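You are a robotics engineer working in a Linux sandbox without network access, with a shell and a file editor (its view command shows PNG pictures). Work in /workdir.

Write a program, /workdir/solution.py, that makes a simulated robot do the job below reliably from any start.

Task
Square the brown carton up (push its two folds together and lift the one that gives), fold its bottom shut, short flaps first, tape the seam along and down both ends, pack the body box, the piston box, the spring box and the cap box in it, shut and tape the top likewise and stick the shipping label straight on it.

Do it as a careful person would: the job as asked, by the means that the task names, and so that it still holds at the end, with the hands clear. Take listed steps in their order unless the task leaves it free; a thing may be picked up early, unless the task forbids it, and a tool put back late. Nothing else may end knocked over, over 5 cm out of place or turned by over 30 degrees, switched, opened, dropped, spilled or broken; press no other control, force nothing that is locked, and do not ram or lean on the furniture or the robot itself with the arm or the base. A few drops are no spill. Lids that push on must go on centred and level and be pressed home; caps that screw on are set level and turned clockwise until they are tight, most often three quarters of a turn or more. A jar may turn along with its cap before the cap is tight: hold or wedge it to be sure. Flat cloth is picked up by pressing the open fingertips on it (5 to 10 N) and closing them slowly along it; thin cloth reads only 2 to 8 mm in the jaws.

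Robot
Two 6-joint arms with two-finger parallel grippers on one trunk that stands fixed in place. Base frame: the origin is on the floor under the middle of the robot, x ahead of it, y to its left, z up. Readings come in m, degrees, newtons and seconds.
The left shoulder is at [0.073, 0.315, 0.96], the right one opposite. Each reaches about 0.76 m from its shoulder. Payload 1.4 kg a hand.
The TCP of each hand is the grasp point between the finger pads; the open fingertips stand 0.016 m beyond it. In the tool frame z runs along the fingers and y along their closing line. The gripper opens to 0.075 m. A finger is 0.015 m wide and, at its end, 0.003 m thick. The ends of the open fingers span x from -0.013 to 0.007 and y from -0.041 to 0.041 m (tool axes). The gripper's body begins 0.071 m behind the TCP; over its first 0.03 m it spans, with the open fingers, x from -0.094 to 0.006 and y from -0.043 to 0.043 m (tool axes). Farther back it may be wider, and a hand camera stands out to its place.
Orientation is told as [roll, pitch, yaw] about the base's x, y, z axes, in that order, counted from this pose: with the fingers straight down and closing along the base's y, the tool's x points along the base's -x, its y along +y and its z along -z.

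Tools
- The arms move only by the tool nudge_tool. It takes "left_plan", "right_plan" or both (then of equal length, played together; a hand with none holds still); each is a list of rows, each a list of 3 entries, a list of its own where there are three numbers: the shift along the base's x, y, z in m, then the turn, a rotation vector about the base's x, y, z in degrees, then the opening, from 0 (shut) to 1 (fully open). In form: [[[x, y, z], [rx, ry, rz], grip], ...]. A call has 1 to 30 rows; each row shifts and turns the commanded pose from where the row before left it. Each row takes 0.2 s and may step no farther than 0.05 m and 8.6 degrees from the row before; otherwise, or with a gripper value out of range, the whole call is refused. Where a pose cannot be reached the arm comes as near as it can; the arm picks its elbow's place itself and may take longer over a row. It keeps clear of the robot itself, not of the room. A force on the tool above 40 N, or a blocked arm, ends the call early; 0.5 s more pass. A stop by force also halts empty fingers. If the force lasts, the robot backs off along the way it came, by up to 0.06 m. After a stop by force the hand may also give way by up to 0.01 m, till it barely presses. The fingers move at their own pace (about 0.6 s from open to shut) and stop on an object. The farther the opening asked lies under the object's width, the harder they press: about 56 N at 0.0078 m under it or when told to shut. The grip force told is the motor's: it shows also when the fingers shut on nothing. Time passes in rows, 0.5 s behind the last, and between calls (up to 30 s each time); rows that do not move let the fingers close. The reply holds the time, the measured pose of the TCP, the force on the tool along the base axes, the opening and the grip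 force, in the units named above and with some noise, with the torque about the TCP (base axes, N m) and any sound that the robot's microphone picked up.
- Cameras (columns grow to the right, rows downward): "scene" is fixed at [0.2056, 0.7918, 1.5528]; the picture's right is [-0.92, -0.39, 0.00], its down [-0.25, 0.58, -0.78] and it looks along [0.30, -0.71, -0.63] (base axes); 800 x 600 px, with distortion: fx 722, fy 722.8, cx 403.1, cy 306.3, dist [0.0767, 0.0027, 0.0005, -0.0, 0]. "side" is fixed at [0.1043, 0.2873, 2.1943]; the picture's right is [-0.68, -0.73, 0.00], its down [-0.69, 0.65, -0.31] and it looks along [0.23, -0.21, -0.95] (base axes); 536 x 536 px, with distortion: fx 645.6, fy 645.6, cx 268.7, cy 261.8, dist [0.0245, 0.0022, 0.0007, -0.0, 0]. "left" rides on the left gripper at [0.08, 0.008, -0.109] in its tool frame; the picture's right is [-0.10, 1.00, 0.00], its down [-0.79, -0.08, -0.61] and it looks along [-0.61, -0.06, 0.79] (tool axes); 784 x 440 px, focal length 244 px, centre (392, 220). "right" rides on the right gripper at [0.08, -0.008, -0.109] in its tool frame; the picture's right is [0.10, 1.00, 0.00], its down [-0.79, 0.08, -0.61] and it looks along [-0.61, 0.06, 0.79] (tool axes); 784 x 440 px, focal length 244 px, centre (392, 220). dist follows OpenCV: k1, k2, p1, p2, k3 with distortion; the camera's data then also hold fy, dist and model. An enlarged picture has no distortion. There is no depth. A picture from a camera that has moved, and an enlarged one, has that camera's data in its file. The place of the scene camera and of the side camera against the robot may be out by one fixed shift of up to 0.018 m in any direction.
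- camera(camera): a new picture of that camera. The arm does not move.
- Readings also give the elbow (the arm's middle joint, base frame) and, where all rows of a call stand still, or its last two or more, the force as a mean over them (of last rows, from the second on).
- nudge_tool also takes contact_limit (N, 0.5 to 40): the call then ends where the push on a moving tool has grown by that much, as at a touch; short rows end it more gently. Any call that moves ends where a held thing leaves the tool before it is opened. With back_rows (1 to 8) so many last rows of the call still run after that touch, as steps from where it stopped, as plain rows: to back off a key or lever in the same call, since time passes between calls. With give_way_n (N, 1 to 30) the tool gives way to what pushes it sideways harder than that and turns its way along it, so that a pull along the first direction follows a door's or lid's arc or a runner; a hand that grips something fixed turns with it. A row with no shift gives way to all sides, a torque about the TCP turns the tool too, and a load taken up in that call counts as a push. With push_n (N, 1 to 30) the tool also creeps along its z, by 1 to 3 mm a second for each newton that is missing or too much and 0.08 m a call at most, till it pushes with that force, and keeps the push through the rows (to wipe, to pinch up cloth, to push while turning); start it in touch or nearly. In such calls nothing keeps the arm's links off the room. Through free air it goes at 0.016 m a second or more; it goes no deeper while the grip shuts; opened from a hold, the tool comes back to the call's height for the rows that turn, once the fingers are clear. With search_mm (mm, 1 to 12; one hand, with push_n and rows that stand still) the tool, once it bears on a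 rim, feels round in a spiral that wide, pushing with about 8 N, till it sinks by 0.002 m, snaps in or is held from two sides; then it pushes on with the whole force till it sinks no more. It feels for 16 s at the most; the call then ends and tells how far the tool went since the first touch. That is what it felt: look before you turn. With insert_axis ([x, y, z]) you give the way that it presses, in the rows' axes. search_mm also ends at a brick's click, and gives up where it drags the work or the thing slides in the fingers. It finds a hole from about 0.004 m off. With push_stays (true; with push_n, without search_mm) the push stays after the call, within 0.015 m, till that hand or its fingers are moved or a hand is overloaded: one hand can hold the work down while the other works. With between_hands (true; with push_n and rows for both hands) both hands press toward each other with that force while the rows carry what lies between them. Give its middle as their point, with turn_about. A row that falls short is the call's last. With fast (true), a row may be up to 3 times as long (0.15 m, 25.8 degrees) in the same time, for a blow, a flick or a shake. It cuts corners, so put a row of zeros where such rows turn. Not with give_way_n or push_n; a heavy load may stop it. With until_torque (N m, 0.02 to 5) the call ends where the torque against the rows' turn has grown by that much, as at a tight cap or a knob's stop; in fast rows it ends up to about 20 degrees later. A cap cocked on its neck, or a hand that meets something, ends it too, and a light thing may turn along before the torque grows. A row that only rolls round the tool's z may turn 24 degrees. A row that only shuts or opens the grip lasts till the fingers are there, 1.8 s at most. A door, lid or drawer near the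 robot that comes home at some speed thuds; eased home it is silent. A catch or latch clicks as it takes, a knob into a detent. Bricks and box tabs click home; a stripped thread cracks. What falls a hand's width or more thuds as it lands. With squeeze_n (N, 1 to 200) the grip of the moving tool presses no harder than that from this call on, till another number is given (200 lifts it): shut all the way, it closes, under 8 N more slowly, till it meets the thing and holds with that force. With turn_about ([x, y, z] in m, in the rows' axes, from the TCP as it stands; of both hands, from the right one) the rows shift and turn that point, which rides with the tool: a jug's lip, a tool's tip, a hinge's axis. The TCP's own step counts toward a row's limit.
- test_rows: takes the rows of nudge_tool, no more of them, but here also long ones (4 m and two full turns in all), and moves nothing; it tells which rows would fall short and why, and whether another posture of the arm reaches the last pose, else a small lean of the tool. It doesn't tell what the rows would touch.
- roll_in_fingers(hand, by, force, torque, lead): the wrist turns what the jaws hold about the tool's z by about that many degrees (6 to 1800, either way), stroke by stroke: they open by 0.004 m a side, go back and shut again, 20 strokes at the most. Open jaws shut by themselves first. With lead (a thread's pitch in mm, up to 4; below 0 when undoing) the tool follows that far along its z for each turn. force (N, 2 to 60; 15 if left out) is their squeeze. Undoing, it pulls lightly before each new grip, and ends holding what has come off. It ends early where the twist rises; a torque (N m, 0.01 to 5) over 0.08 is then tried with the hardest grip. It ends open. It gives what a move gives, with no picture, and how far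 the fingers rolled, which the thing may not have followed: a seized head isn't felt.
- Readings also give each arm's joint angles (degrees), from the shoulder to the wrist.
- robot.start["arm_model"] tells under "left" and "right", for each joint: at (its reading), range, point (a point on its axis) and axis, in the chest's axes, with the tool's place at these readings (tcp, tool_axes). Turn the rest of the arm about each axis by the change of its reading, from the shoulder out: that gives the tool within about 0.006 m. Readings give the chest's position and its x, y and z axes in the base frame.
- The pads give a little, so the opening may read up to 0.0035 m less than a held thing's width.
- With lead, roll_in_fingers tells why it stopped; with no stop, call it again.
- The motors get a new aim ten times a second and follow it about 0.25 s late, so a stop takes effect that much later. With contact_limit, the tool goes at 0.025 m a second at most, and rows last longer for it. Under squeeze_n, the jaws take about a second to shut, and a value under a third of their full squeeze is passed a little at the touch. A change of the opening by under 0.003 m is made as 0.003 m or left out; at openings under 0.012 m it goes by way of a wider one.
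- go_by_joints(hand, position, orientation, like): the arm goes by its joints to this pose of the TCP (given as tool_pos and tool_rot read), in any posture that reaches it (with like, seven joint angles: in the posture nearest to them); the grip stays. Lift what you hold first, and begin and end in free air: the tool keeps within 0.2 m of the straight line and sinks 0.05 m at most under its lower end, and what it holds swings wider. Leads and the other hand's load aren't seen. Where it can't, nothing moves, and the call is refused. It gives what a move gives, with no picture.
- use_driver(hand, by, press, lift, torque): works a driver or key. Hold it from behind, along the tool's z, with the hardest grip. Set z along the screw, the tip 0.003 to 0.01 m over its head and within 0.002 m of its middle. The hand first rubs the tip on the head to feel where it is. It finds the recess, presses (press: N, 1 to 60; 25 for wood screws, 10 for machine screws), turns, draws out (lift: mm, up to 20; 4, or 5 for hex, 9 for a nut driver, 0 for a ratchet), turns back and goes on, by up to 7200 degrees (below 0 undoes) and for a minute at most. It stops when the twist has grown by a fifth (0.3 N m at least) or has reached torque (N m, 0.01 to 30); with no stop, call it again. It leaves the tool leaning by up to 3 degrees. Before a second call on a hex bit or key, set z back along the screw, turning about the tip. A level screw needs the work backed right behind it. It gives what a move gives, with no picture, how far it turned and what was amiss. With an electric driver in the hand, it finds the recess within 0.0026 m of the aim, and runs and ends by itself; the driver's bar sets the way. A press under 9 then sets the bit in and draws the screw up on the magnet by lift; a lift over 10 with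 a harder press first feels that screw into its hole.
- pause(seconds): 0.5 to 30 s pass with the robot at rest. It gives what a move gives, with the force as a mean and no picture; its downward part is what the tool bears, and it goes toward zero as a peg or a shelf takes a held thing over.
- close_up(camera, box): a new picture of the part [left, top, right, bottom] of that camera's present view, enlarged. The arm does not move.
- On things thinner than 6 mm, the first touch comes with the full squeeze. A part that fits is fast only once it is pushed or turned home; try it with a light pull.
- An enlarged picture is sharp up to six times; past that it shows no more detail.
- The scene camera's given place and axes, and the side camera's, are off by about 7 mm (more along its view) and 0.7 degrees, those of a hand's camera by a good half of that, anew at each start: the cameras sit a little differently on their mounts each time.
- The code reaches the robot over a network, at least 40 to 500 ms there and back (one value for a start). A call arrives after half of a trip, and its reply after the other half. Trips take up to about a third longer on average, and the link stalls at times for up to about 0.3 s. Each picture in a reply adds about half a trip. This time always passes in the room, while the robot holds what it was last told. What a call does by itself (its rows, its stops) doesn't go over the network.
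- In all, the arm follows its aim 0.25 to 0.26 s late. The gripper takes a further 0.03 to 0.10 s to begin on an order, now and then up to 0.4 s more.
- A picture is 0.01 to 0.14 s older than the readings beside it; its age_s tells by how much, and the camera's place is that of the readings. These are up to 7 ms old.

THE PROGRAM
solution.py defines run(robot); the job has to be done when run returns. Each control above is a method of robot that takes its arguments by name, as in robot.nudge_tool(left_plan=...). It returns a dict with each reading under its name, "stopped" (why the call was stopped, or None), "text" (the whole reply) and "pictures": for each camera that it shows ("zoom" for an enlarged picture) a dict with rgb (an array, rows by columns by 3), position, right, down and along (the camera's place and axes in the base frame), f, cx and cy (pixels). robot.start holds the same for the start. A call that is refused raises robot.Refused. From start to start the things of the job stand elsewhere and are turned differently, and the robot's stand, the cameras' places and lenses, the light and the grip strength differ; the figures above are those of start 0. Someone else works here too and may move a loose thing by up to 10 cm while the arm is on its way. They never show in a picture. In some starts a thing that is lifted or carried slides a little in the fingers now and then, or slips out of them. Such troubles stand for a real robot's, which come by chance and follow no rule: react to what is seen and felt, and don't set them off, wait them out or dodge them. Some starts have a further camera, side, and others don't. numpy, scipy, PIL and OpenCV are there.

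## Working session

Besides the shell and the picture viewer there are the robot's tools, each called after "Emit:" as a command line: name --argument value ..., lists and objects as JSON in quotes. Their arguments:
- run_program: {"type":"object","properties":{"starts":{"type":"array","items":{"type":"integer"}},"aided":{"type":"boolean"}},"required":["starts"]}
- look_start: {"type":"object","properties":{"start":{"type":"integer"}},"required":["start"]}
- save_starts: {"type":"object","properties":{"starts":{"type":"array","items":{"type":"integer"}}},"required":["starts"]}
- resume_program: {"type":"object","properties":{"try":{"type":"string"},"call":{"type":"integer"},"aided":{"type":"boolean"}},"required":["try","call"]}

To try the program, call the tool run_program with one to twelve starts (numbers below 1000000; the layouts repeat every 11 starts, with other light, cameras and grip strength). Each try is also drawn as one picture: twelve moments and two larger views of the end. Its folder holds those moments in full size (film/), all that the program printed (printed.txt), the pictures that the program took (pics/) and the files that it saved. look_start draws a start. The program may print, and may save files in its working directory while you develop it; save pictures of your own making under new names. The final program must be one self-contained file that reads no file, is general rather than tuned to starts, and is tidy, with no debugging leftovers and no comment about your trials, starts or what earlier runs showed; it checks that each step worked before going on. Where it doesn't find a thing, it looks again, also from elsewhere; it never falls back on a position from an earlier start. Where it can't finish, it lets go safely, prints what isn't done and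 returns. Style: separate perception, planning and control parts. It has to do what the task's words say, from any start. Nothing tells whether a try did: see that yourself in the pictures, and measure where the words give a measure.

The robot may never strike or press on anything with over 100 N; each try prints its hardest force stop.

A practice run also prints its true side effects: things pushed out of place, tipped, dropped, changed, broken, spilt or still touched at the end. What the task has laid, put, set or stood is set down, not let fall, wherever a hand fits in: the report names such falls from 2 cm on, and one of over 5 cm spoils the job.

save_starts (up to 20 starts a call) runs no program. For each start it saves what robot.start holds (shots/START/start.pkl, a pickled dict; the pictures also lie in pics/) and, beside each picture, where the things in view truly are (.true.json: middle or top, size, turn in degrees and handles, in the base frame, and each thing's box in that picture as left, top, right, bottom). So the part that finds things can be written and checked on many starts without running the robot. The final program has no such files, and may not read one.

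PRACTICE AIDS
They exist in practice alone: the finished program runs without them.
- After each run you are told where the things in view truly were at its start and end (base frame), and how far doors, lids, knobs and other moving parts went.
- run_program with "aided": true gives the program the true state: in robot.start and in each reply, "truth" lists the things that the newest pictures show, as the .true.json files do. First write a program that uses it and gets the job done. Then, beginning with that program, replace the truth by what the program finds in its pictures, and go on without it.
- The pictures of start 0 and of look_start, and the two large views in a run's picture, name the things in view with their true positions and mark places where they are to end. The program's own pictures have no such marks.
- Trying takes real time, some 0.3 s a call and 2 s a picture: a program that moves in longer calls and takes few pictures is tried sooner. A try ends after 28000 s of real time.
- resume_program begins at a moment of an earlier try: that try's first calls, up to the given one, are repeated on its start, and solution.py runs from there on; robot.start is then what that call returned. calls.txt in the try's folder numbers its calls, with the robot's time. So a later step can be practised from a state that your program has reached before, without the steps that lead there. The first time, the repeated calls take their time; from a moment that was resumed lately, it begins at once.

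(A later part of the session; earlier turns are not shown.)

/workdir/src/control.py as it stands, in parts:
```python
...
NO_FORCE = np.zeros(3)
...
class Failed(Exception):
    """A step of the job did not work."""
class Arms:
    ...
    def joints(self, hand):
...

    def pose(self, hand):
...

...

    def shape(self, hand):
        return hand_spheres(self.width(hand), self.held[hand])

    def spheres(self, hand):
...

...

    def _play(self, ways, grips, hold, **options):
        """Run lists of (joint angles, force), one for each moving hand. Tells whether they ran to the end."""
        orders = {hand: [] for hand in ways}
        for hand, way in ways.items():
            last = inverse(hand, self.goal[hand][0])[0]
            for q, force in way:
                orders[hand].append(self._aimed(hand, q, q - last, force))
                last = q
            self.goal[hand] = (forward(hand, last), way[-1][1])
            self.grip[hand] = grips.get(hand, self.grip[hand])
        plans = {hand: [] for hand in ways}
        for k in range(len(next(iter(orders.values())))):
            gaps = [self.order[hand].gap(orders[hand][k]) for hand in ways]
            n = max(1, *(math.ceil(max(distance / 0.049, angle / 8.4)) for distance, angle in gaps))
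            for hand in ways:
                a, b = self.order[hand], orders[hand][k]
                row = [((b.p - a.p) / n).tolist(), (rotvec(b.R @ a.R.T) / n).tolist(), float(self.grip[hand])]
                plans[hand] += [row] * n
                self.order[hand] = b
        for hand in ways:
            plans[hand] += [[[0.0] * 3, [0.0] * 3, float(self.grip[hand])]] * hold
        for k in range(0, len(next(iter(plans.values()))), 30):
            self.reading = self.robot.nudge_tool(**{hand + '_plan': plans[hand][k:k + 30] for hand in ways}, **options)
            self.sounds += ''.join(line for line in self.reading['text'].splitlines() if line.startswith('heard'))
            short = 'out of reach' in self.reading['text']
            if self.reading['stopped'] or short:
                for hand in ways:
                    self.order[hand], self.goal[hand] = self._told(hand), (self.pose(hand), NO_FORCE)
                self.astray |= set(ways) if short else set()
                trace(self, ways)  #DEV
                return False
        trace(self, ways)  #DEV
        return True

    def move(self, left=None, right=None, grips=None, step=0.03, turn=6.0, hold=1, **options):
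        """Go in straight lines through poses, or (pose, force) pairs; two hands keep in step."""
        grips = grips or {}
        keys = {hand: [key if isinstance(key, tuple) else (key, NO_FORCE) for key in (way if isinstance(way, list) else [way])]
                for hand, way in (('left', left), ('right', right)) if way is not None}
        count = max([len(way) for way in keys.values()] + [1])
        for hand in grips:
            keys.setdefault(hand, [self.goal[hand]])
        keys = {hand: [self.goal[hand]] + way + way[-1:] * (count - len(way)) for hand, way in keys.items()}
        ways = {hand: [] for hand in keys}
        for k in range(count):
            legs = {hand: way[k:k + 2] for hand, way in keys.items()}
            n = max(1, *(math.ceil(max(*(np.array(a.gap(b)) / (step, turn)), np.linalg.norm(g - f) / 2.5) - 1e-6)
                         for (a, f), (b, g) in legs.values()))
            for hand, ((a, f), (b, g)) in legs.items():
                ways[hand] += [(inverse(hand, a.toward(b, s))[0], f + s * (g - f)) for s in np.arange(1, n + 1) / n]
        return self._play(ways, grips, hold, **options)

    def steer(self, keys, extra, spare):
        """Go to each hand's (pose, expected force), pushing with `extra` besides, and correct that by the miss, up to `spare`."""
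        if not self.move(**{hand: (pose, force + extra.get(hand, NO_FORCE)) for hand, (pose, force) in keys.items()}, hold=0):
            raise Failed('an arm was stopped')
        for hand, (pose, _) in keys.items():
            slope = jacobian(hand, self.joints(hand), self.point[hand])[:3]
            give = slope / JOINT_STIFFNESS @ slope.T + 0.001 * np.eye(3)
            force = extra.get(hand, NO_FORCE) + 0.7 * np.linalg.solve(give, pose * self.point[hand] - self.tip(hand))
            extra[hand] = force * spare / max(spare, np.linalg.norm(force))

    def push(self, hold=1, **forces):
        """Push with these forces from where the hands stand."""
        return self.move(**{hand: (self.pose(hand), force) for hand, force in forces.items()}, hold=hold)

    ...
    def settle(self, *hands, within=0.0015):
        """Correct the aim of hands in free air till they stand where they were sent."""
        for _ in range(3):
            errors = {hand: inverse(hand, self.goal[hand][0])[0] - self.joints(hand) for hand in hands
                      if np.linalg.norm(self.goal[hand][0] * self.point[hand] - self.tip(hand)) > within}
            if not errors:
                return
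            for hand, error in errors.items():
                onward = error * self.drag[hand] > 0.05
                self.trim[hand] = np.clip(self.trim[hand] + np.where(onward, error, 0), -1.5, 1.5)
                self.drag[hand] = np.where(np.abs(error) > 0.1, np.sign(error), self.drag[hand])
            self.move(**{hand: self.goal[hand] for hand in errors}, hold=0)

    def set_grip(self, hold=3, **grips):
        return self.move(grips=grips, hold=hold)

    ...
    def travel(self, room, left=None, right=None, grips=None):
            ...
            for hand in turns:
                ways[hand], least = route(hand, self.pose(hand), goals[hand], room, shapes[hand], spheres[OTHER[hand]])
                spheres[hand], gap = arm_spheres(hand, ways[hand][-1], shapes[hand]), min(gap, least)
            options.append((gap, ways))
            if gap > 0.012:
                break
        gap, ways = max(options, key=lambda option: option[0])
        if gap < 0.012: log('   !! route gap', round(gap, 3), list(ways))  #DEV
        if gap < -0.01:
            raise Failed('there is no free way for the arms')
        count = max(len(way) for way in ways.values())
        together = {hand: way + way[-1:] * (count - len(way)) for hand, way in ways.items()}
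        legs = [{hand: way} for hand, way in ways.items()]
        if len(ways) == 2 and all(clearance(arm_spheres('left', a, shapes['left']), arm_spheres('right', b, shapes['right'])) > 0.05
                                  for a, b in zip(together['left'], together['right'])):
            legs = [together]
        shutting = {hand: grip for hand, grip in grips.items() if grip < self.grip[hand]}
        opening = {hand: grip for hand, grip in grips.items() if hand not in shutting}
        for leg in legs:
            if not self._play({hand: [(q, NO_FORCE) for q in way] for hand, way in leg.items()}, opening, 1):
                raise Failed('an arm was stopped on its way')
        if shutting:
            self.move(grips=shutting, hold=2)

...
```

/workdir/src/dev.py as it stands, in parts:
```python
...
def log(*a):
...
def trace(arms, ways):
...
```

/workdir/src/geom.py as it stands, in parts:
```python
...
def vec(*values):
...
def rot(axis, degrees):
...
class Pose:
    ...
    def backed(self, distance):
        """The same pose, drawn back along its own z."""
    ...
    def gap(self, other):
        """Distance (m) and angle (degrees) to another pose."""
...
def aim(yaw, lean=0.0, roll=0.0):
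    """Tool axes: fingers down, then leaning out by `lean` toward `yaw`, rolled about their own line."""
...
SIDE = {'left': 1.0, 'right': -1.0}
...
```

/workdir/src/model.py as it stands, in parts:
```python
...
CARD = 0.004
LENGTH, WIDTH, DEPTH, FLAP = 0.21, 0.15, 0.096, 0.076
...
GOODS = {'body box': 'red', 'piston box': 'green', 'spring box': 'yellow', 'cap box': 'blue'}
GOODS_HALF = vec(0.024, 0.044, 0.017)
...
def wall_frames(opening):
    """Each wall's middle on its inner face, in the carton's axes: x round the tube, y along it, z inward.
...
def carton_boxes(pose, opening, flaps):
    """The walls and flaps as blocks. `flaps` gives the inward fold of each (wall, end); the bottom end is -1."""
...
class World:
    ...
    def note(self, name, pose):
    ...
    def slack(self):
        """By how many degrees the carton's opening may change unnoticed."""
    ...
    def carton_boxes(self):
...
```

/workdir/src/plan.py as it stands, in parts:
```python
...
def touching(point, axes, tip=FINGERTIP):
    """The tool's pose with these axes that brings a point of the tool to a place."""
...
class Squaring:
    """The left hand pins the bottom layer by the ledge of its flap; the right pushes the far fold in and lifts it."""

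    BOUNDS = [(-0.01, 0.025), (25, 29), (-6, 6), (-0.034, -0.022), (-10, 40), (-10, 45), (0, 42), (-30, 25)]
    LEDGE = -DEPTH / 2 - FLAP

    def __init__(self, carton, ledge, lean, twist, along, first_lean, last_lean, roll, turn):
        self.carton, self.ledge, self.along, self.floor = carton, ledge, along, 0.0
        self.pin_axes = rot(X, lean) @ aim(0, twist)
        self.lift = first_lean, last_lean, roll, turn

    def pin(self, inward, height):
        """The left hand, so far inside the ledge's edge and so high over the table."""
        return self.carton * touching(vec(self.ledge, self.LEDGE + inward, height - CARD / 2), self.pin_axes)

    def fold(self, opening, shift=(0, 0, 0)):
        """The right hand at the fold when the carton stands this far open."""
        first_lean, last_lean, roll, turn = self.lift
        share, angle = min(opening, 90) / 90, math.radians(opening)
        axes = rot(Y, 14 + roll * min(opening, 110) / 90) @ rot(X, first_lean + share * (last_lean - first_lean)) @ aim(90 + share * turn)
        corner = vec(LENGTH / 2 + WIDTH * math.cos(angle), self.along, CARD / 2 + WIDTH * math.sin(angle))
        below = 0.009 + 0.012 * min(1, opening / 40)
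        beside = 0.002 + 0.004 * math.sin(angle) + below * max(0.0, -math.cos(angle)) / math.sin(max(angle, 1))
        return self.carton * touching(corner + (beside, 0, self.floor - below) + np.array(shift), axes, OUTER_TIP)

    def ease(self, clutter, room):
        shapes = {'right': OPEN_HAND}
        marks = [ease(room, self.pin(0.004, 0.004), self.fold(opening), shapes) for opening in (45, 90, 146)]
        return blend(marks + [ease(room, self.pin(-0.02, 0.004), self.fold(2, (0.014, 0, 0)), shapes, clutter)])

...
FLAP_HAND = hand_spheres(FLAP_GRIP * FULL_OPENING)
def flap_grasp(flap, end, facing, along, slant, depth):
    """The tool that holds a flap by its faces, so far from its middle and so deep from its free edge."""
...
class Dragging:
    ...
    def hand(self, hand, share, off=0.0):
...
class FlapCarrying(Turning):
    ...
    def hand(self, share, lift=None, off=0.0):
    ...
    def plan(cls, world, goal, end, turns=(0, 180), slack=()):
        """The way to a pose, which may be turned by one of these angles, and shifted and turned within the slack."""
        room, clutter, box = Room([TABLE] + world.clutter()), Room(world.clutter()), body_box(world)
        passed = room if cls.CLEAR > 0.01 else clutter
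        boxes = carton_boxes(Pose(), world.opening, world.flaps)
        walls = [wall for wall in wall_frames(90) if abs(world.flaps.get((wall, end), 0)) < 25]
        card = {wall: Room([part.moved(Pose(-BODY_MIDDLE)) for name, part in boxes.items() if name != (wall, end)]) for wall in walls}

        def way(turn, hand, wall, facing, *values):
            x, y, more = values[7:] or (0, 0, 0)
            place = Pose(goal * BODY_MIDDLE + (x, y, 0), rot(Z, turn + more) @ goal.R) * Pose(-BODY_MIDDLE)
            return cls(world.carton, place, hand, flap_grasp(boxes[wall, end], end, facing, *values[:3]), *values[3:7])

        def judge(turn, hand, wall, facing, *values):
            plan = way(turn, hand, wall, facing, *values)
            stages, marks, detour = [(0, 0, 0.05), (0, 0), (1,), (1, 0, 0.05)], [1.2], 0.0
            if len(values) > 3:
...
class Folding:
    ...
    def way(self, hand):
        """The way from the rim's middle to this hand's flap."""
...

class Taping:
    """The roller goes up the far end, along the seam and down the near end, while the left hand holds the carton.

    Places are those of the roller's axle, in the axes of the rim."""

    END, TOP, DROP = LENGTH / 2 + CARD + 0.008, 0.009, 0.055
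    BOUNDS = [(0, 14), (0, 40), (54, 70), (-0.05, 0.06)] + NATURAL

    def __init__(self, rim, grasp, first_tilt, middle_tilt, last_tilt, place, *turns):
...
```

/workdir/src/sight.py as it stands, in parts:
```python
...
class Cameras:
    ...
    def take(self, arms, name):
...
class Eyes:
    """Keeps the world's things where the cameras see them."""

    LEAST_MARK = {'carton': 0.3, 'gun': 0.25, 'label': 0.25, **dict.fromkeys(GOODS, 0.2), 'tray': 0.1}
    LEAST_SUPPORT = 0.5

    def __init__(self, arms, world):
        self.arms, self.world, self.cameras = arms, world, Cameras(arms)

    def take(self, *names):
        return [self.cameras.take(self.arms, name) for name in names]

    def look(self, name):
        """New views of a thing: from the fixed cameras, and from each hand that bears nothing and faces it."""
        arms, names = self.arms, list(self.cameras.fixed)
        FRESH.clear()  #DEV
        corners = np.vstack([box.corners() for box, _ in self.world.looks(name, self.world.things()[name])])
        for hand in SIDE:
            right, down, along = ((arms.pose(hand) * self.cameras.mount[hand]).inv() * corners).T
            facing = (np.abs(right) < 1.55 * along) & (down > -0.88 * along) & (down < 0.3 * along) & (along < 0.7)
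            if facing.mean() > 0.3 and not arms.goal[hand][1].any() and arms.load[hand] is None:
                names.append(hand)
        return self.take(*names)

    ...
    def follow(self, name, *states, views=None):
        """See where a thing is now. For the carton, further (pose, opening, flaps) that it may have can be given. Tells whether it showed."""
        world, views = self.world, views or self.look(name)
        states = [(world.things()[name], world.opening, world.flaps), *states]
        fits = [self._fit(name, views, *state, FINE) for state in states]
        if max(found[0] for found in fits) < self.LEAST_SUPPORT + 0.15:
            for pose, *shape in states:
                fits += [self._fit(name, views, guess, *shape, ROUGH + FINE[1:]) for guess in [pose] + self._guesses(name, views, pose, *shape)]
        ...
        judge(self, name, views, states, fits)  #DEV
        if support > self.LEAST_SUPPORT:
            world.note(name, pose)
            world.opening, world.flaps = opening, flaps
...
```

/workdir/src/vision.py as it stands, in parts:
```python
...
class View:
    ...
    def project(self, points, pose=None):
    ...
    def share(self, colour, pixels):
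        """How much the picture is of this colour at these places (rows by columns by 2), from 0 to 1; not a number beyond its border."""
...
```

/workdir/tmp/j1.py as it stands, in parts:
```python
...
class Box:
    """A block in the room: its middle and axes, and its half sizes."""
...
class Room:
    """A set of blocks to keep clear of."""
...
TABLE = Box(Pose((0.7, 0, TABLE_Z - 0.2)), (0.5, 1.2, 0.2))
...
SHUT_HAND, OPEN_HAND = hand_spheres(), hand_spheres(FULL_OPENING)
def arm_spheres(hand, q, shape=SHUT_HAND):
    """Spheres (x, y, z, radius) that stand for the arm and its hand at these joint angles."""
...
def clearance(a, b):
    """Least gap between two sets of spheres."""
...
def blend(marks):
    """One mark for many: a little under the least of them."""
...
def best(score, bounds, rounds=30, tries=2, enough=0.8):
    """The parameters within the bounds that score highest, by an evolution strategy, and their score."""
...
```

```bash
cd /workdir; cat src/space.py; cat tools/cp.py tools/mk.sh tools/dryall.sh tools/t.sh; ls runs | tail -12
```

```text
# ---------------------------------------------------------------------------
# Planning: room for the arms
# ---------------------------------------------------------------------------

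TABLE_Z = 0.74
FULL_OPENING = 0.075
FINGERTIP = vec(0, 0, 0.016)

# Spheres (x, y, z in the tool's axes, radius) that stand for one shut finger and for the rest of the hand.
FINGER_SPHERES = np.array([
    [0.0005, 0.001, 0.010, 0.006], [-0.005, 0.001, -0.002, 0.010], [-0.007, 0.003, -0.023, 0.013], [-0.027, 0.003, -0.025, 0.010],
    [-0.008, 0.011, -0.052, 0.015], [-0.040, 0.010, -0.046, 0.014], [-0.063, 0.012, -0.056, 0.013], [-0.084, 0.013, -0.063, 0.012]])
PALM_SPHERES = np.array([
    [-0.012, 0.026, -0.078, 0.020], [-0.012, -0.026, -0.078, 0.020], [-0.076, 0.026, -0.078, 0.020],
    [-0.076, -0.026, -0.078, 0.020], [-0.046, 0, -0.098, 0.042], [-0.044, 0, -0.135, 0.034],
    [0.010, 0, -0.123, 0.012], [0.048, 0, -0.123, 0.012], [0.087, 0, -0.121, 0.023]])
LINK_SHARES = np.array([(1 - s) * np.eye(4)[i] + s * np.eye(4)[i + 1]
                        for i, n in enumerate((5, 6, 2)) for s in np.linspace(0, 1, n + 1)[1:]])
LINKS = len(LINK_SHARES) + 1
FINGERS = slice(LINKS + len(PALM_SPHERES), LINKS + len(PALM_SPHERES) + 2 * len(FINGER_SPHERES))
KNUCKLES = FINGERS.start + np.flatnonzero(np.tile(FINGER_SPHERES[:, 2] < -0.02, 2))


class Box:
    """A block in the room: its middle and axes, and its half sizes."""

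    def __init__(self, frame, half):
        self.frame, self.half = frame, np.array(half, float)

    def moved(self, pose):
        return Box(pose * self.frame, self.half)

    def corners(self):
        return self.frame * (self.half * np.array([(x, y, z) for x in (-1, 1) for y in (-1, 1) for z in (-1, 1)]))


class Room:
    """A set of blocks to keep clear of."""

    def __init__(self, boxes, base=None):
        parts = [np.array(part) for part in zip(*[([box.frame.p], box.frame.R, [box.half]) for box in boxes])]
        if base is not None:
            parts = [np.concatenate(pair) for pair in zip(parts, (base.middles, base.axes, base.halves))]
        self.middles, self.axes, self.halves = parts

    def plus(self, boxes):
        return Room(boxes, self)

    def gap(self, spheres):
        """Least gap between the spheres and the blocks."""
        over = np.abs((spheres[:, :3] - self.middles) @ self.axes) - self.halves
        outside = np.sqrt((np.maximum(over, 0) ** 2).sum(axis=2)) + np.minimum(over.max(axis=2), 0)
        return (outside - spheres[:, 3]).min()


TABLE = Box(Pose((0.7, 0, TABLE_Z - 0.2)), (0.5, 1.2, 0.2))
TRUNK = [Box(Pose((0, 0, 0.70)), (0.13, 0.44, 0.225)), Box(Pose((-0.02, 0, 1.4)), (0.07, 0.07, 0.5))]


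def hand_spheres(opening=0.0, held=None):
    """The hand at this opening (m), with the spheres of what it holds, in the tool's axes."""
    finger = FINGER_SPHERES + (0, opening / 2, 0, 0)
    return np.vstack([PALM_SPHERES, finger, finger * (1, -1, 1, 1)] + ([] if held is None else [held]))


SHUT_HAND, OPEN_HAND = hand_spheres(), hand_spheres(FULL_OPENING)


def arm_spheres(hand, q, shape=SHUT_HAND):
    """Spheres (x, y, z, radius) that stand for the arm and its hand at these joint angles."""
    tool, points, axes = chain(hand, q)
    spheres = np.empty((LINKS + len(shape), 4))
    spheres[:LINKS - 1, :3], spheres[:LINKS, 3] = LINK_SHARES @ points[1:5], 0.044
    spheres[LINKS - 1, :3] = points[4] + 0.048 * SIDE[hand] * axes[4]
    spheres[LINKS:, :3], spheres[LINKS:, 3] = tool * shape[:, :3], shape[:, 3]
    return spheres


def clearance(a, b):
    """Least gap between two sets of spheres."""
    return (np.sqrt(((a[:, None, :3] - b[None, :, :3]) ** 2).sum(axis=2)) - a[:, None, 3] - b[None, :, 3]).min()


def ease(room, left=None, right=None, shapes=None, fingers=None, apart=0.035):
    """How freely the arms stand at these poses: 1 is ample, 0 is just enough.

    The fingers, which are meant to touch the work, are only kept clear of the room `fingers`."""
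    marks, arms = [], []
    for hand, pose in (('left', left), ('right', right)):
        if pose is not None:
            q, margin = inverse(hand, pose)
            spheres = arm_spheres(hand, q, (shapes or {}).get(hand, SHUT_HAND))
            marks += [(margin - 4) / 14, (room.gap(spheres[7:FINGERS.start]) - 0.005) / 0.025,
                      (room.gap(spheres[KNUCKLES]) + 0.001) / 0.008]
            if len(spheres) > FINGERS.stop and fingers is not None:
                marks.append((fingers.gap(spheres[FINGERS.stop:]) - 0.005) / 0.02)
            if fingers is not None:
                marks.append(fingers.gap(spheres[FINGERS]) / 0.015)
            spheres[FINGERS, 3] -= 0.008
            arms.append(spheres)
    if len(arms) == 2:
        marks.append((clearance(*arms) - apart) / 0.04)
    return blend(marks)


def blend(marks):
    """One mark for many: a little under the least of them."""
    marks = np.asarray(marks, float)
    return marks.min() - math.log(np.exp(8 * (marks.min() - marks)).sum()) / 8


def best(score, bounds, rounds=30, tries=2, enough=0.8):
    """The parameters within the bounds that score highest, by an evolution strategy, and their score."""
    low, high = np.array(bounds, float).T
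    chance, count = np.random.default_rng(0), 12 + 3 * len(low)
    weights = np.log(count // 3 + 0.5) - np.log(np.arange(count // 3) + 1)
    weights /= weights.sum()
    top, top_mark = None, -np.inf
    for _ in range(tries):
        middle, spread = np.full(len(low), 0.5), np.eye(len(low)) * 0.09
        for k in range(rounds):
            trials = middle + chance.normal(size=(count * (1 if k else 3), len(low))) @ np.linalg.cholesky(spread).T
            trials = np.clip(trials, 0, 1)
            marks = np.array([score(*(low + trial * (high - low))) for trial in trials])
            order = np.argsort(-marks)[:len(weights)]
            if marks[order[0]] > top_mark:
                top, top_mark = trials[order[0]], marks[order[0]]
            steps = trials[order] - middle
            middle, spread = middle + weights @ steps, 0.65 * spread + 0.35 * (steps.T * weights) @ steps
            if k > 4 and marks[order[0]] - marks[order[-1]] < 0.015:
                break
        if top_mark > enough:
            break
    return low + top * (high - low), top_mark


def standing_off(room, hand, pose, shift, shape=SHUT_HAND):
    """A free pose for the hand, as near as may be to this pose shifted."""
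    def score(*values):
        free = ease(room, **{hand: nudged(pose.shifted(shift), values)}, shapes={hand: shape}, fingers=room)
        return blend([free, 0.5]) - 15 * np.linalg.norm(values[:3]) - 0.02 * np.linalg.norm(values[3:])

    values, mark = best(score, [(-0.025, 0.025)] * 3 + [(-15, 15)] * 3, 10, 1)
    return nudged(pose.shifted(shift), values if mark > score(*[0] * 6) else [0] * 6)


def sweep(stations, step=7.0):
    """Joint angles along straight lines between these, no farther apart than the step."""
    out = [stations[0]]
    for a, b in zip(stations, stations[1:]):
        n = max(1, math.ceil(np.abs((b - a) * (1.5, 1.5, 1.3, 1, 1, 0.7)).max() / step))
        out += [a + (b - a) * (i + 1) / n for i in range(n)]
    return out


def route(hand, start, goal, room, shape, other):
    """Joint angles for a way through free air past the room and the other arm's spheres, and its least gap."""
    def gap(q):
        spheres = arm_spheres(hand, q, shape)
        return min(room.gap(spheres[7:]), clearance(spheres, other) - 0.025)

    ends = [inverse(hand, pose)[0] for pose in (start, goal)]
    slack = [max(0.0, 0.025 - gap(q)) for q in ends]

    def least(stations):
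        way = sweep(stations)
        spare = [max(s * max(0.0, 1 - np.abs(q - end).max() / 14) for s, end in zip(slack, ends)) for q in way]
        return min(gap(q) + s for q, s in zip(way, spare))

    def detour(*p):
        vias = [inverse(hand, Pose(pose.p + p[i:i + 3], pose.toward(far, p[i + 3]).R))
                for pose, far, i in ((start, goal, 0), (goal, start, 4))]
        return [ends[0], vias[0][0], vias[1][0], ends[1]], min(vias[0][1], vias[1][1])

    def score(*p):
        stations, margin = detour(*p)
        if margin < -10:
            return margin / 14 - 5
        return blend([(margin - 4) / 8, least(stations) / 0.02, 1.4]) - 5e-4 * np.abs(np.diff(stations, axis=0)).sum()

    stations = ends
    if least(stations) < 0.02:
        values, _ = best(score, [(-0.14, 0.1), (-0.16, 0.16), (-0.02, 0.2), (0, 0.5)] * 2, 8, 2, 0.4)
        if detour(*values)[1] > 2:
            stations = max(stations, detour(*values)[0], key=least)
    return sweep(stations), least(stations)
exec(open('/workdir/tools/lib.py').read())
exec(''.join(open('/workdir/src/%s.py' % n).read() for n in ('control', 'steps')))
_s=open('/workdir/src/dev.py').read(); exec(_s[_s.index('def _pack'):_s.index('def checkpoint')])
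def loadcp(run, name):
    S=_unpack(pickle.load(open(('/workdir/runs/%s/cp_%s.pkl' if 'start' in run else '/workdir/tmp/%s/cp_%s.pkl') % (run, name), 'rb')))
    return S['state']['packer'], S
def picfiles(run):
    calls=[int(l.split()[0]) for l in open('/workdir/runs/%s/calls.txt'%run) if l.split()[-1] in ('camera','close_up')]
    files=sorted([f for f in glob.glob('/workdir/runs/%s/pics/*.png'%run) if int(os.path.basename(f).split('_')[0])>0], key=lambda f:int(os.path.basename(f).split('_')[0]))
    return dict(zip(calls[::-1],files[::-1]))
def loadsee(run,n):
    S=_unpack(pickle.load(open('/workdir/runs/%s/see_%04d.pkl'%(run,n),'rb'))); F=picfiles(run); views=[]
    for cam,call,pose,spheres,white in S['views']:
        f=F[call]; assert cam in f,(cam,f); d=json.load(open(f[:-4]+'.json')); d['rgb']=cv2.imread(f)[:,:,::-1]
        v=View(cam,d,spheres,white); v.pose=pose; views.append(v)
    E=object.__new__(Eyes); E.world=S['world']
    return S,E,views
def sees(run,name):
    return [int(l.split()[1]) for l in open('/workdir/runs/%s/log.txt'%run) if l.split()[:1]==['see'] and l.split()[2]==name]
def crop(im,view,point,radius,k=2):
    u,v=view.project(point)[0]*k; s=int(k*radius*view.focus[0]/max(view.depth(point),0.1)); s=min(s,500)
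    im=np.pad(im,((2*s,2*s),(2*s,2*s),(0,0))); u,v=int(np.clip(u,-s,im.shape[1]-3*s-1)),int(np.clip(v,-s,im.shape[0]-3*s-1))
    return im[v+s:v+3*s,u+s:u+3*s]
#!/bin/bash
# mk.sh files : build an experiment into solution.py
cd /workdir; cat src/geom.py src/space.py src/model.py src/vision.py src/sight.py src/plan.py src/control.py src/steps.py src/dev.py exp/m1.py "$@" > solution.py; python3 -m py_compile solution.py; python3 -m pyflakes solution.py 2>/dev/null | head
#!/bin/bash
# dryall.sh file n n n
cd /workdir; f=$1; shift
for n in "$@"; do python3 tools/dry.py $n $n /workdir/$f > tmp/dry_$n.out 2>&1; done
#!/bin/bash
# t.sh run start from to : log lines between calls
awk -v a=$3 -v b=${4:-99999} '{ if ($1 ~ /^[0-9]+$/) n=$1; if (n>=a && n<=b) print }' /workdir/runs/$1_start$2/log.txt | sed 's/  */ /g; s/from prior/pr/; s/checkpoint//; s/\[ /[/g; s/-0 /0 /g; s/0\.0 0\.0/0 0/g' | cut -c1-${CUT:-170}
067_start9
068_start22
068_start23
068_start24
068_start25
068_start26
068_start27
068_start28
068_start29
068_start30
068_start31
068_start32
```

```bash
cd /workdir; grep -h "STOP" runs/06[2-8]*/log.txt | sed 's/[0-9]\+//g' | cut -c1-230 | sort | uniq -c; grep -H "plan flap carry" runs/068*/log.txt | sed 's/runs.068_start//; s/.log.txt: *plan flap carry//; s/\[.*\]//' | tr '\n' ';'; echo; for n in 22 23 24 25 26 27 28 29 30 31 32; do echo -n "$n: "; grep -E "checkpoint|FAILED" runs/068_start$n/log.txt | tail -2 | cut -c1-70 | tr '\n' ' '; echo; done; tools/t.sh 068 22 318 335 | head -30
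```

```text
      1    !! STOP  stopped in row  (right hand): the arm was blocked (hand on something outside); the commanded pose is now the ['stopped in row  (right hand): the arm was blocked (hand on something outside); the commanded pose is now th
      1    !! STOP  stopped in row  (right hand): the arm was blocked; the commanded pose is now the measured one ['stopped in row  (right hand): the arm was blocked; the commanded pose is now the measured one']
      1    !! STOP  stopped in row  (right hand): the held thing left the tool; the commanded pose is now the measured one ['stopped in row  (right hand): the held thing left the tool; the commanded pose is now the measured one']
22  (0, 'left', 'back', -1) 0.193;22  (270, 'right', 'back', 1) 1.088;22  (0, 'right', 'front', -1) 1.195;22  (0, 'left', 'front', 1) 1.198;27  (0, 'right', 'back', 1) 0.477;27  (0, 'left', 'front', 1) 1.197;27  (180, 'right', 'left', 1) 1.15;29  (180, 'right', 'left', 1) -0.567;29  (135, 'right', 'left', -1) -0.006;29  (0, 'left', 'right', 1) 0.375;29  (180, 'right', 'right', -1) 0.98;32  (0, 'right', 'back', 1) 0.861;32  (0, 'left', 'front', 1) 1.197;32  (180, 'right', 'left', 1) 1.145;32  (180, 'left', 'front', 1) 1.187;
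22: == checkpoint long-1 call 307 !! FAILED 321 the roller has left its way 
23: == checkpoint blank call 128 !! FAILED 159 the carton did not open 
24: == checkpoint blank call 114 !! FAILED 153 the carton did not open 
25: == checkpoint survey call 56 
26: == checkpoint survey call 57 !! FAILED 101 an arm was stopped on its way 
27: == checkpoint packed call 589 !! FAILED 614 a flap does not fold 
28: 
29: == checkpoint up call 212 !! FAILED 240 the fingers miss the flap 
30: 
31: == checkpoint survey call 56 
32: == checkpoint long1 call 708 !! FAILED 728 the gun is not to be seen 
318 settle t608 R 638 -39 1037 e 2 -3 -20/-1 3 -2 F 1 -1 -4 w22
 !! STOP 318 stopped in row 1 (right hand): the arm was blocked; the commanded pose is now the measured one ['stopped in row 1 (right hand): the arm was blocked; the comm
319 roll t610 R 625 -29 1073 e 0 3 16/1 -2 1 F 5 0 -4 w22
 roller [-121.361 -9.505 -38.566] shift [0. 5.703 0. ]
320 roll t613 L 449 24 937 e 5 0 4/0 -1 0 F -3 1 4 w28 | R 620 -33 1110 e -3 5 13/1 -2 1 F 4 -1 -6 w22
 ! 320 ['heard: rip, rip']
 roller [-117.37 -4.288 -1.576] shift [0. 8.276 0. ]
321 roll t614 L 449 22 938 e 5 -1 4/0 -1 0 F -1 1 3 w28 | R 621 -34 1112 e -2 6 15/1 -2 1 F 0 -1 -5 w22
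 roller [-120.955 -3.762 0.836] shift [-0.37 10. 0. ]
!! FAILED 321 the roller has left its way
```

```bash
cd /workdir; tools/t.sh 068 22 308 318 | cut -c1-150; grep -A22 "plan tape \[" runs/068_start32/log.txt | head -24 | sed 's/  */ /g' | cut -c1-130; sed -n '/^def told_pose/,/^def jacobian/p;/^def true_joints/,/^def told/p' src/geom.py | head -50
```

```text
308 <lambda> t586 R 485 -251 842 e -2 2 -4/0 0 0 F -2 -1 0 w54
309 travel t588 R 485 -251 842 e -2 2 -4/0 0 0 F -1 0 0 w54
 see 312 gun 0.66 (siscri) at [0.431 -0.268 0.769] h176 pr [1. -1.] 0.2 tilt 0 ERR -1.5 -4.4 0.0 | 0 0 -0.2
313 take_gun t591 R 487 -252 769 e -1 2 -2/0 0 0 F 1 1 0 w54
314 set_grip t593 R 488 -253 768 e 0 0 -3/0 0 0 F 4 0 4 w22
315 take_gun t595 R 491 -252 853 e 3 1 -3/0 -1 0 F -2 0 -5 w22
 plan tape [14. 1.15 56.58 0.06 80. -42.57 -64.59] 0.242
316 tape_far t605 R 646 -37 1072 e -3 2 -15/0 3 0 F -3 0 -4 w22
317 tape_far t607 R 638 -38 1040 e 2 -2 -17/-1 3 -1 F 4 0 -4 w22
318 settle t608 R 638 -39 1037 e 2 -3 -20/-1 3 -2 F 1 -1 -4 w22
 !! STOP 318 stopped in row 1 (right hand): the arm was blocked; the commanded pose is now the measured one ['stopped in row 1 (right hand): the arm w
 plan tape [ 11.35 12.59 56.74 0.06 80. -44.08 -60. ] 0.24
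309 tape_far t668 R 629 -6 1079 e -4 2 -9/-0 2 0 F -2 0 -4 w22
310 tape_far t670 R 624 -7 1045 e 3 -2 -13/-1 2 -1 F 3 0 -4 w22
311 settle t671 R 620 -3 1058 e -1 1 -0/-0 0 -0 F 2 -1 -4 w22
312 roll t672 R 613 -3 1061 e 4 -3 3/0 -1 -1 F 5 -1 -5 w22
 roller [-124.515 0.334 -52.095] shift [ 0. -0.2 0. ]
313 roll t675 L 427 64 930 e -2 4 -3/1 1 0 F -4 3 19 w28 | R 613 -2 1094 e 3 -2 -4/-0 -0 -1 F 4 -3 -5 w22
 ! 313 ['heard: rip, rip']
 roller [-121.353 0.334 -18.737] shift [ 0. -0.401 0. ]
314 roll t677 L 425 64 929 e -3 4 -4/1 1 0 F 0 2 19 w28 | R 614 -2 1100 e 1 -1 2/-0 -1 -0 F 0 -0 -6 w22
 roller [-124.208 -0.538 -12.705] shift [-4.353 -0.078 0. ]
315 roll t680 R 590 7 1127 e -1 2 -1/-0 1 0 F 2 1 -4 w22
 roller [-95.494 -0.178 14.355] shift [-4.353 0.029 0. ]
316 settle t682 R 591 5 1127 e -0 -1 -1/-0 0 -0 F 2 0 -4 w22
317 settle t683 R 590 5 1125 e -1 -1 -3/-0 1 0 F 0 0 -4 w22
318 settle t684 R 589 6 1125 e -2 1 -3/-0 0 0 F -2 -0 -5 w22
319 roll t686 R 589 6 1124 e -1 -0 2/-0 -0 0 F 2 1 0 w22
 ! 319 ['heard: rip']
 roller [-96.891 0.329 11.189] shift [-4.353 -0.169 0. ]
320 roll t689 R 550 18 1122 e 4 -3 0/-0 -1 -1 F 2 -0 1 w22
 ! 320 ['heard: rip, rip']
 roller [-63.133 -0.105 9.586] shift [-4.353 -0.106 0. ]
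321 push t691 L 428 62 932 e 2 -1 3/-0 -1 0 F -1 3 5 w28
def true_joints(hand, told, offset):
    """The joint angles behind a pose that the motors tell. The offset holds six angles and a shift."""
    return inverse(hand, told.shifted(offset[6:]))[0] + offset[:6]


def told_pose(hand, q, offset):
def told_pose(hand, q, offset):
    """The pose to order for these joint angles, within the motors' ranges."""
    q = inverse(hand, forward(hand, q - offset[:6]).shifted(-offset[6:]))[0]
    return forward(hand, np.clip(q, JOINT_RANGE[:, 0] + 0.5, JOINT_RANGE[:, 1] - 0.5))


JOINT_STIFFNESS = np.array([80.0, 80.0, 80.0, 10.0, 10.0, 10.0])


def jacobian(hand, q, point):
```

```bash
cd /workdir; cat > tmp/ed1.py <<'EOF'
import re
def sub(path, old, new, count=1):
    s = open(path).read()
    assert s.count(old) >= 1, (path, old[:60])
    assert count != 1 or s.count(old) == 1, (path, 'many', old[:60])
    open(path, 'w').write(s.replace(old, new))
def between(path, start, end, new):
    s = open(path).read()
    i = s.index(start); j = s.index(end, i + 1) if end else len(s)
    open(path, 'w').write(s[:i] + new + s[j:])
EOF
cat > tmp/e.py <<'EOF'
exec(open('tmp/ed1.py').read())
C = 'src/control.py'
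sub(C, '''    def _play(self, ways, grips, hold, **options):
        """Run lists of (joint angles, force), one for each moving hand. Tells whether they ran to the end."""''',
'''    def _play(self, ways, grips, hold, stride=0.049, **options):
        """Run lists of (joint angles, force), one for each moving hand. Gives the reason if they did not run to the end."""''')
sub(C, "max(distance / 0.049, angle / 8.4)", "max(distance, angle / 172) / stride")
sub(C, '''                trace(self, ways)  #DEV
                return False
        trace(self, ways)  #DEV
        return True
''', '''                trace(self, ways)  #DEV
                return self.reading['stopped'] or 'out of reach'
        trace(self, ways)  #DEV
''')
sub(C, '''        return self._play(ways, grips, hold, **options)

''', '''        stop = self._play(ways, grips, hold, **options)
        if stop and not ('held thing' in stop and any(self.load.values())) and 'force' not in stop:
            stop = self._play({hand: way[-1:] for hand, way in ways.items()}, grips, hold, 0.012, **options) if self._near(keys) else stop
        if stop and stop != 'out of reach':
            raise Failed('an arm was stopped')

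    def _near(self, keys):
        return all(self.pose(hand).gap(way[-1][0])[0] < 0.03 for hand, way in keys.items())

''')
sub(C, '''        if not self.move(**{hand: (pose, force + extra.get(hand, NO_FORCE)) for hand, (pose, force) in keys.items()}, hold=0):
            raise Failed('an arm was stopped')
''', '''        self.move(**{hand: (pose, force + extra.get(hand, NO_FORCE)) for hand, (pose, force) in keys.items()}, hold=0)
''')
sub(C, "        return self.move(**{hand: (self.pose(hand), force)", "        self.move(**{hand: (self.pose(hand), force)")
sub(C, "        return self.move(grips=grips, hold=hold)", "        self.move(grips=grips, hold=hold)")
sub(C, "            self.move(**{hand: self.goal[hand] for hand in errors}, hold=0)", "            self.move(**{hand: self.goal[hand] for hand in errors}, hold=0, stride=0.012)")
sub(C, "            if not self._play({hand: [(q, NO_FORCE)", "            if self._play({hand: [(q, NO_FORCE)")
sub(C, '''        if gap < -0.01:
''', '''        ends = [arm_spheres(hand, ways[hand][-1], shapes[hand]) if hand in ways else self.spheres(hand) for hand in SIDE]
        if min(gap, clearance(*ends)) < -0.01:
''')
sub(C, '''    def shape(self, hand):''', '''    def idle(self):
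        """The hands that neither hold nor push anything."""
        return [hand for hand in SIDE if not self.goal[hand][1].any() and self.held[hand] is None and self.load[hand] is None]

    def shape(self, hand):''')
EOF
python3 tmp/e.py; grep -n "stopped" runs/0[3-6]*/log.txt -h | grep -o "stopped in row.\{0,120\}" | sed 's/[0-9]\+//g' | cut -c1-110 | sort | uniq -c
```

```text
      3 stopped in row  (left hand): the arm was blocked (hand on something outside); the commanded pose is now the  [
      2 stopped in row  (left hand): the force on the tool passed its limit at  N (the readings are from after the  ['
      1 stopped in row  (left hand): the held thing left the tool; the commanded pose is now the measured one ['stoppe
      2 stopped in row  (right hand): the arm was blocked (hand on something outside); the commanded pose is now the  
      1 stopped in row  (right hand): the arm was blocked (hand on something outside); the commanded pose is now the [
      1 stopped in row  (right hand): the arm was blocked; the commanded pose is now the measured one ['stopped in row
      1 stopped in row  (right hand): the held thing left the tool; the commanded pose is now the measured one ['stopp
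```

```bash
cd /workdir; cat > tmp/e.py <<'EOF'
exec(open('tmp/ed1.py').read())
C = 'src/control.py'
between(C, "        stop = self._play(ways, grips, hold, **options)", "    def steer(", '''        self._follow(ways, grips, hold, **options)

    def _follow(self, ways, grips, hold, **options):
        """Run these ways. After a harmless stop, go on once more, slowly, from where the arms have got to."""
        stop = self._play(ways, grips, hold, **options)
        if stop and 'force' not in stop and not ('held thing' in stop and any(self.load.values())):
            reached = np.argmin(sum(np.abs([q - self.joints(hand) for q, _ in way]).max(axis=1) for hand, way in ways.items()))
            stop = self._play({hand: way[reached:] for hand, way in ways.items()}, grips, hold, **{**options, 'stride': 0.012})
        if stop and stop != 'out of reach':
            raise Failed('an arm was stopped')

''')
sub(C, '''            if self._play({hand: [(q, NO_FORCE) for q in way] for hand, way in leg.items()}, opening, 1):
                raise Failed('an arm was stopped on its way')
''', '''            if self._play({hand: [(q, NO_FORCE) for q in way] for hand, way in leg.items()}, opening, 1):
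                raise Failed('an arm was stopped on its way')
''')

S = 'src/sight.py'
sub(S, "    LEAST_SUPPORT = 0.5\n", "    LEAST_SUPPORT, GOOD_SUPPORT = {'gun': 0.35}, 0.65\n")
sub(S, "< self.LEAST_SUPPORT + 0.15:", "< self.GOOD_SUPPORT:")
between(S, "        if support > self.LEAST_SUPPORT:", None, '''        if support < self.LEAST_SUPPORT.get(name, 0.5):
            return False
        world.note(name, pose)
        world.opening, world.flaps = opening, flaps
        return True

    def patch(self, hand, name, place):
        """Which spots of a hand's picture, round about the box that it holds at this place, have that box's colour."""
        view = self.cameras.take(self.arms, hand)
        corners = view.project(Box(self.arms.pose(hand) * place, GOODS_HALF + 0.012).corners())
        grid = np.meshgrid(*np.linspace(corners.min(axis=0), corners.max(axis=0), 48).T)
        return view.share(GOODS[name], np.dstack(grid)) > 0.5
''')
sub(S, "if facing.mean() > 0.3 and not arms.goal[hand][1].any() and arms.load[hand] is None:", "if facing.mean() > 0.3 and hand in arms.idle():")

P = 'src/plan.py'
sub(P, "BOUNDS = [(-0.01, 0.025), (25, 29), (-6, 6),", "BOUNDS = [(-0.02, 0.015), (26, 29), (-6, 6),")
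sub(P, "    LEDGE = -DEPTH / 2 - FLAP\n", "    LEDGE, STEEP = -DEPTH / 2 - FLAP, 18\n")
between(P, "        self.pin_axes = rot(X, lean)", "    def fold(self, opening", '''        self.lean, self.twist, self.lift = lean, twist, (first_lean, last_lean, roll, turn)

    def pin(self, inward, height, lean=STEEP):
        """The left hand, so far inside the ledge's edge and so high over the table. It starts steep, and leans out of the rising flap's way."""
        return self.carton * touching(vec(self.ledge, self.LEDGE + inward, height - CARD / 2), rot(X, lean) @ aim(0, self.twist))

''')
sub(P, "ease(room, self.pin(0.004, 0.004), self.fold(opening), shapes)", "ease(room, self.pin(0.004, 0.004, self.lean), self.fold(opening), shapes)")
sub(P, '''        walls = [wall for wall in wall_frames(90) if abs(world.flaps.get((wall, end), 0)) < 25]
''', '''        walls = [wall for wall in wall_frames(90) if abs(world.flaps.get((wall, end), 0)) < 25]
        if world.slack() > 1 and cls.CLEAR > 0.01:
            walls = ['front', 'back']
''')
sub(P, '''class Taping:''', '''class Creasing:
    """A hand takes a long flap by its faces and bends it by the wrist, past where it would jam on the short flaps' edges."""

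    LAST, BITE = 50, 0.04
    BOUNDS = [(-0.04, 0.04), (-35, 35)]

    def __init__(self, carton, flap, hand, facing, along, slant):
        self.carton, self.flap, self.hand_name, self.grasp = carton, flap, hand, (facing, along, slant, self.BITE)

    def hand(self, fold, off=0.0):
        return flap_grasp(carton_boxes(self.carton, 90, {self.flap: fold})[self.flap], self.flap[1], *self.grasp).backed(off)

    def fold(self, pose):
        """The flap's fold when the hand that holds it has this pose."""
        return min(range(-10, 90), key=lambda fold: self.hand(fold).gap(pose)[1])

    @classmethod
    def plan(cls, world, flap):
        others = [box for key, box in carton_boxes(world.carton, 90, world.flaps).items() if key != flap]
        room, clutter = Room([TABLE] + world.clutter() + others), Room([TABLE] + world.clutter())

        def score(hand, *values):
            plan = cls(world.carton, flap, hand, *values)
            stages = [(room, plan.hand(0, 0.05)), (room, plan.hand(0)), (room, plan.hand(35)), (room, plan.hand(30, 0.05)), (clutter, plan.hand(cls.LAST + 10))]
            marks = [ease(free, **{hand: pose}, shapes={hand: FLAP_HAND if k in (0, 3) else SHUT_HAND}) for k, (free, pose) in enumerate(stages)]
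            return blend(marks + [0.8]) - 3 * abs(values[1]) - 0.005 * abs(values[2])

        options = [(kind, *best(lambda *values: score(*kind, *values), cls.BOUNDS, 8, 1)) for kind in itertools.product(SIDE, (1, -1))]
        kind, values, mark = max(options, key=lambda option: option[2])
        log('   plan crease', kind, values.round(3), mark)  #DEV
        return cls(world.carton, flap, *kind, *values)


class Taping:''')
EOF
python3 tmp/e.py
```

```text
(no output)
```

```bash
cd /workdir; for n in 22 27 32; do echo "== $n"; grep -h " goal " runs/068_start$n/log.txt | awk '{gsub(/[\[\],]/,""); if (NF==10) printf "%d>%d s%d l%d x%.1f|", $2,$4,$6,$10,$8}' ; echo; done | cut -c1-1500
```

```text
== 22
4>4 s-1 l0 x0.9|16>12 s-1 l-2 x1.0|24>22 s-2 l-1 x1.0|34>28 s-1 l0 x1.1|40>32 s-2 l-1 x1.3|44>42 s-2 l0 x1.3|54>54 s-2 l1 x1.3|66>66 s-2 l2 x1.3|78>82 s-2 l4 x1.2|90>90 s-2 l4 x1.2|4>4 s0 l2 x0.9|16>10 s2 l-2 x1.0|22>16 s2 l-2 x1.1|28>24 s2 l-2 x1.2|36>32 s2 l2 x1.3|44>42 s2 l4 x1.3|54>58 s2 l4 x1.2|70>76 s2 l0 x1.1|88>92 s1 l-2 x1.0|
== 27
4>2 s0 l0 x0.9|14>10 s-1 l-1 x1.0|22>20 s-2 l0 x1.0|32>28 s-2 l1 x1.1|40>38 s-2 l2 x1.2|50>50 s-1 l2 x1.2|62>62 s-1 l3 x1.2|74>76 s-1 l5 x1.1|88>88 s-2 l5 x1.1|4>2 s1 l-2 x0.9|14>8 s1 l-2 x1.0|20>12 s2 l-2 x1.2|24>20 s3 l-2 x1.3|32>28 s3 l0 x1.3|40>36 s3 l4 x1.4|48>46 s2 l5 x1.4|58>60 s2 l5 x1.4|72>86 s2 l-1 x1.2|
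== 32
4>4 s0 l0 x0.9|16>14 s-2 l-1 x0.9|26>24 s-3 l1 x1.0|36>34 s-2 l1 x1.0|46>44 s-2 l1 x1.0|56>56 s-2 l2 x1.0|68>68 s-2 l3 x1.0|80>84 s-1 l4 x1.0|90>90 s-2 l3 x1.0|4>2 s1 l0 x0.9|14>10 s1 l-2 x1.0|22>16 s2 l-2 x1.1|28>24 s2 l0 x1.2|36>32 s2 l3 x1.3|44>42 s2 l6 x1.3|54>54 s1 l6 x1.3|66>74 s1 l-1 x1.2|86>90 s0 l-5 x1.1|4>4 s1 l0 x0.9|16>16 s1 l-1 x0.9|28>20 s3 l-2 x1.0|32>20 s4 l-3 x1.3|32>20 s4 l-3 x1.5|32>20 s4 l-3 x1.7|32>22 s4 l-3 x1.9|34>22 s4 l-3 x2.1|34>26 s4 l-4 x2.2|38>58 s-19 l-23 x1.9|70>98 s-20 l9 x1.4|4>4 s1 l-1 x0.9|16>10 s0 l-1 x1.0|22>16 s0 l-2 x1.1|28>18 s0 l2 x1.3|30>18 s-1 l3 x1.5|30>18 s-2 l2 x1.7|30>18 s-3 l0 x1.9|30>18 s-3 l-1 x2.2|30>26 s-6 l-4 x2.2|38>62 s4 l-39 x1.8|74>94 s8 l-36 x1.4|
```

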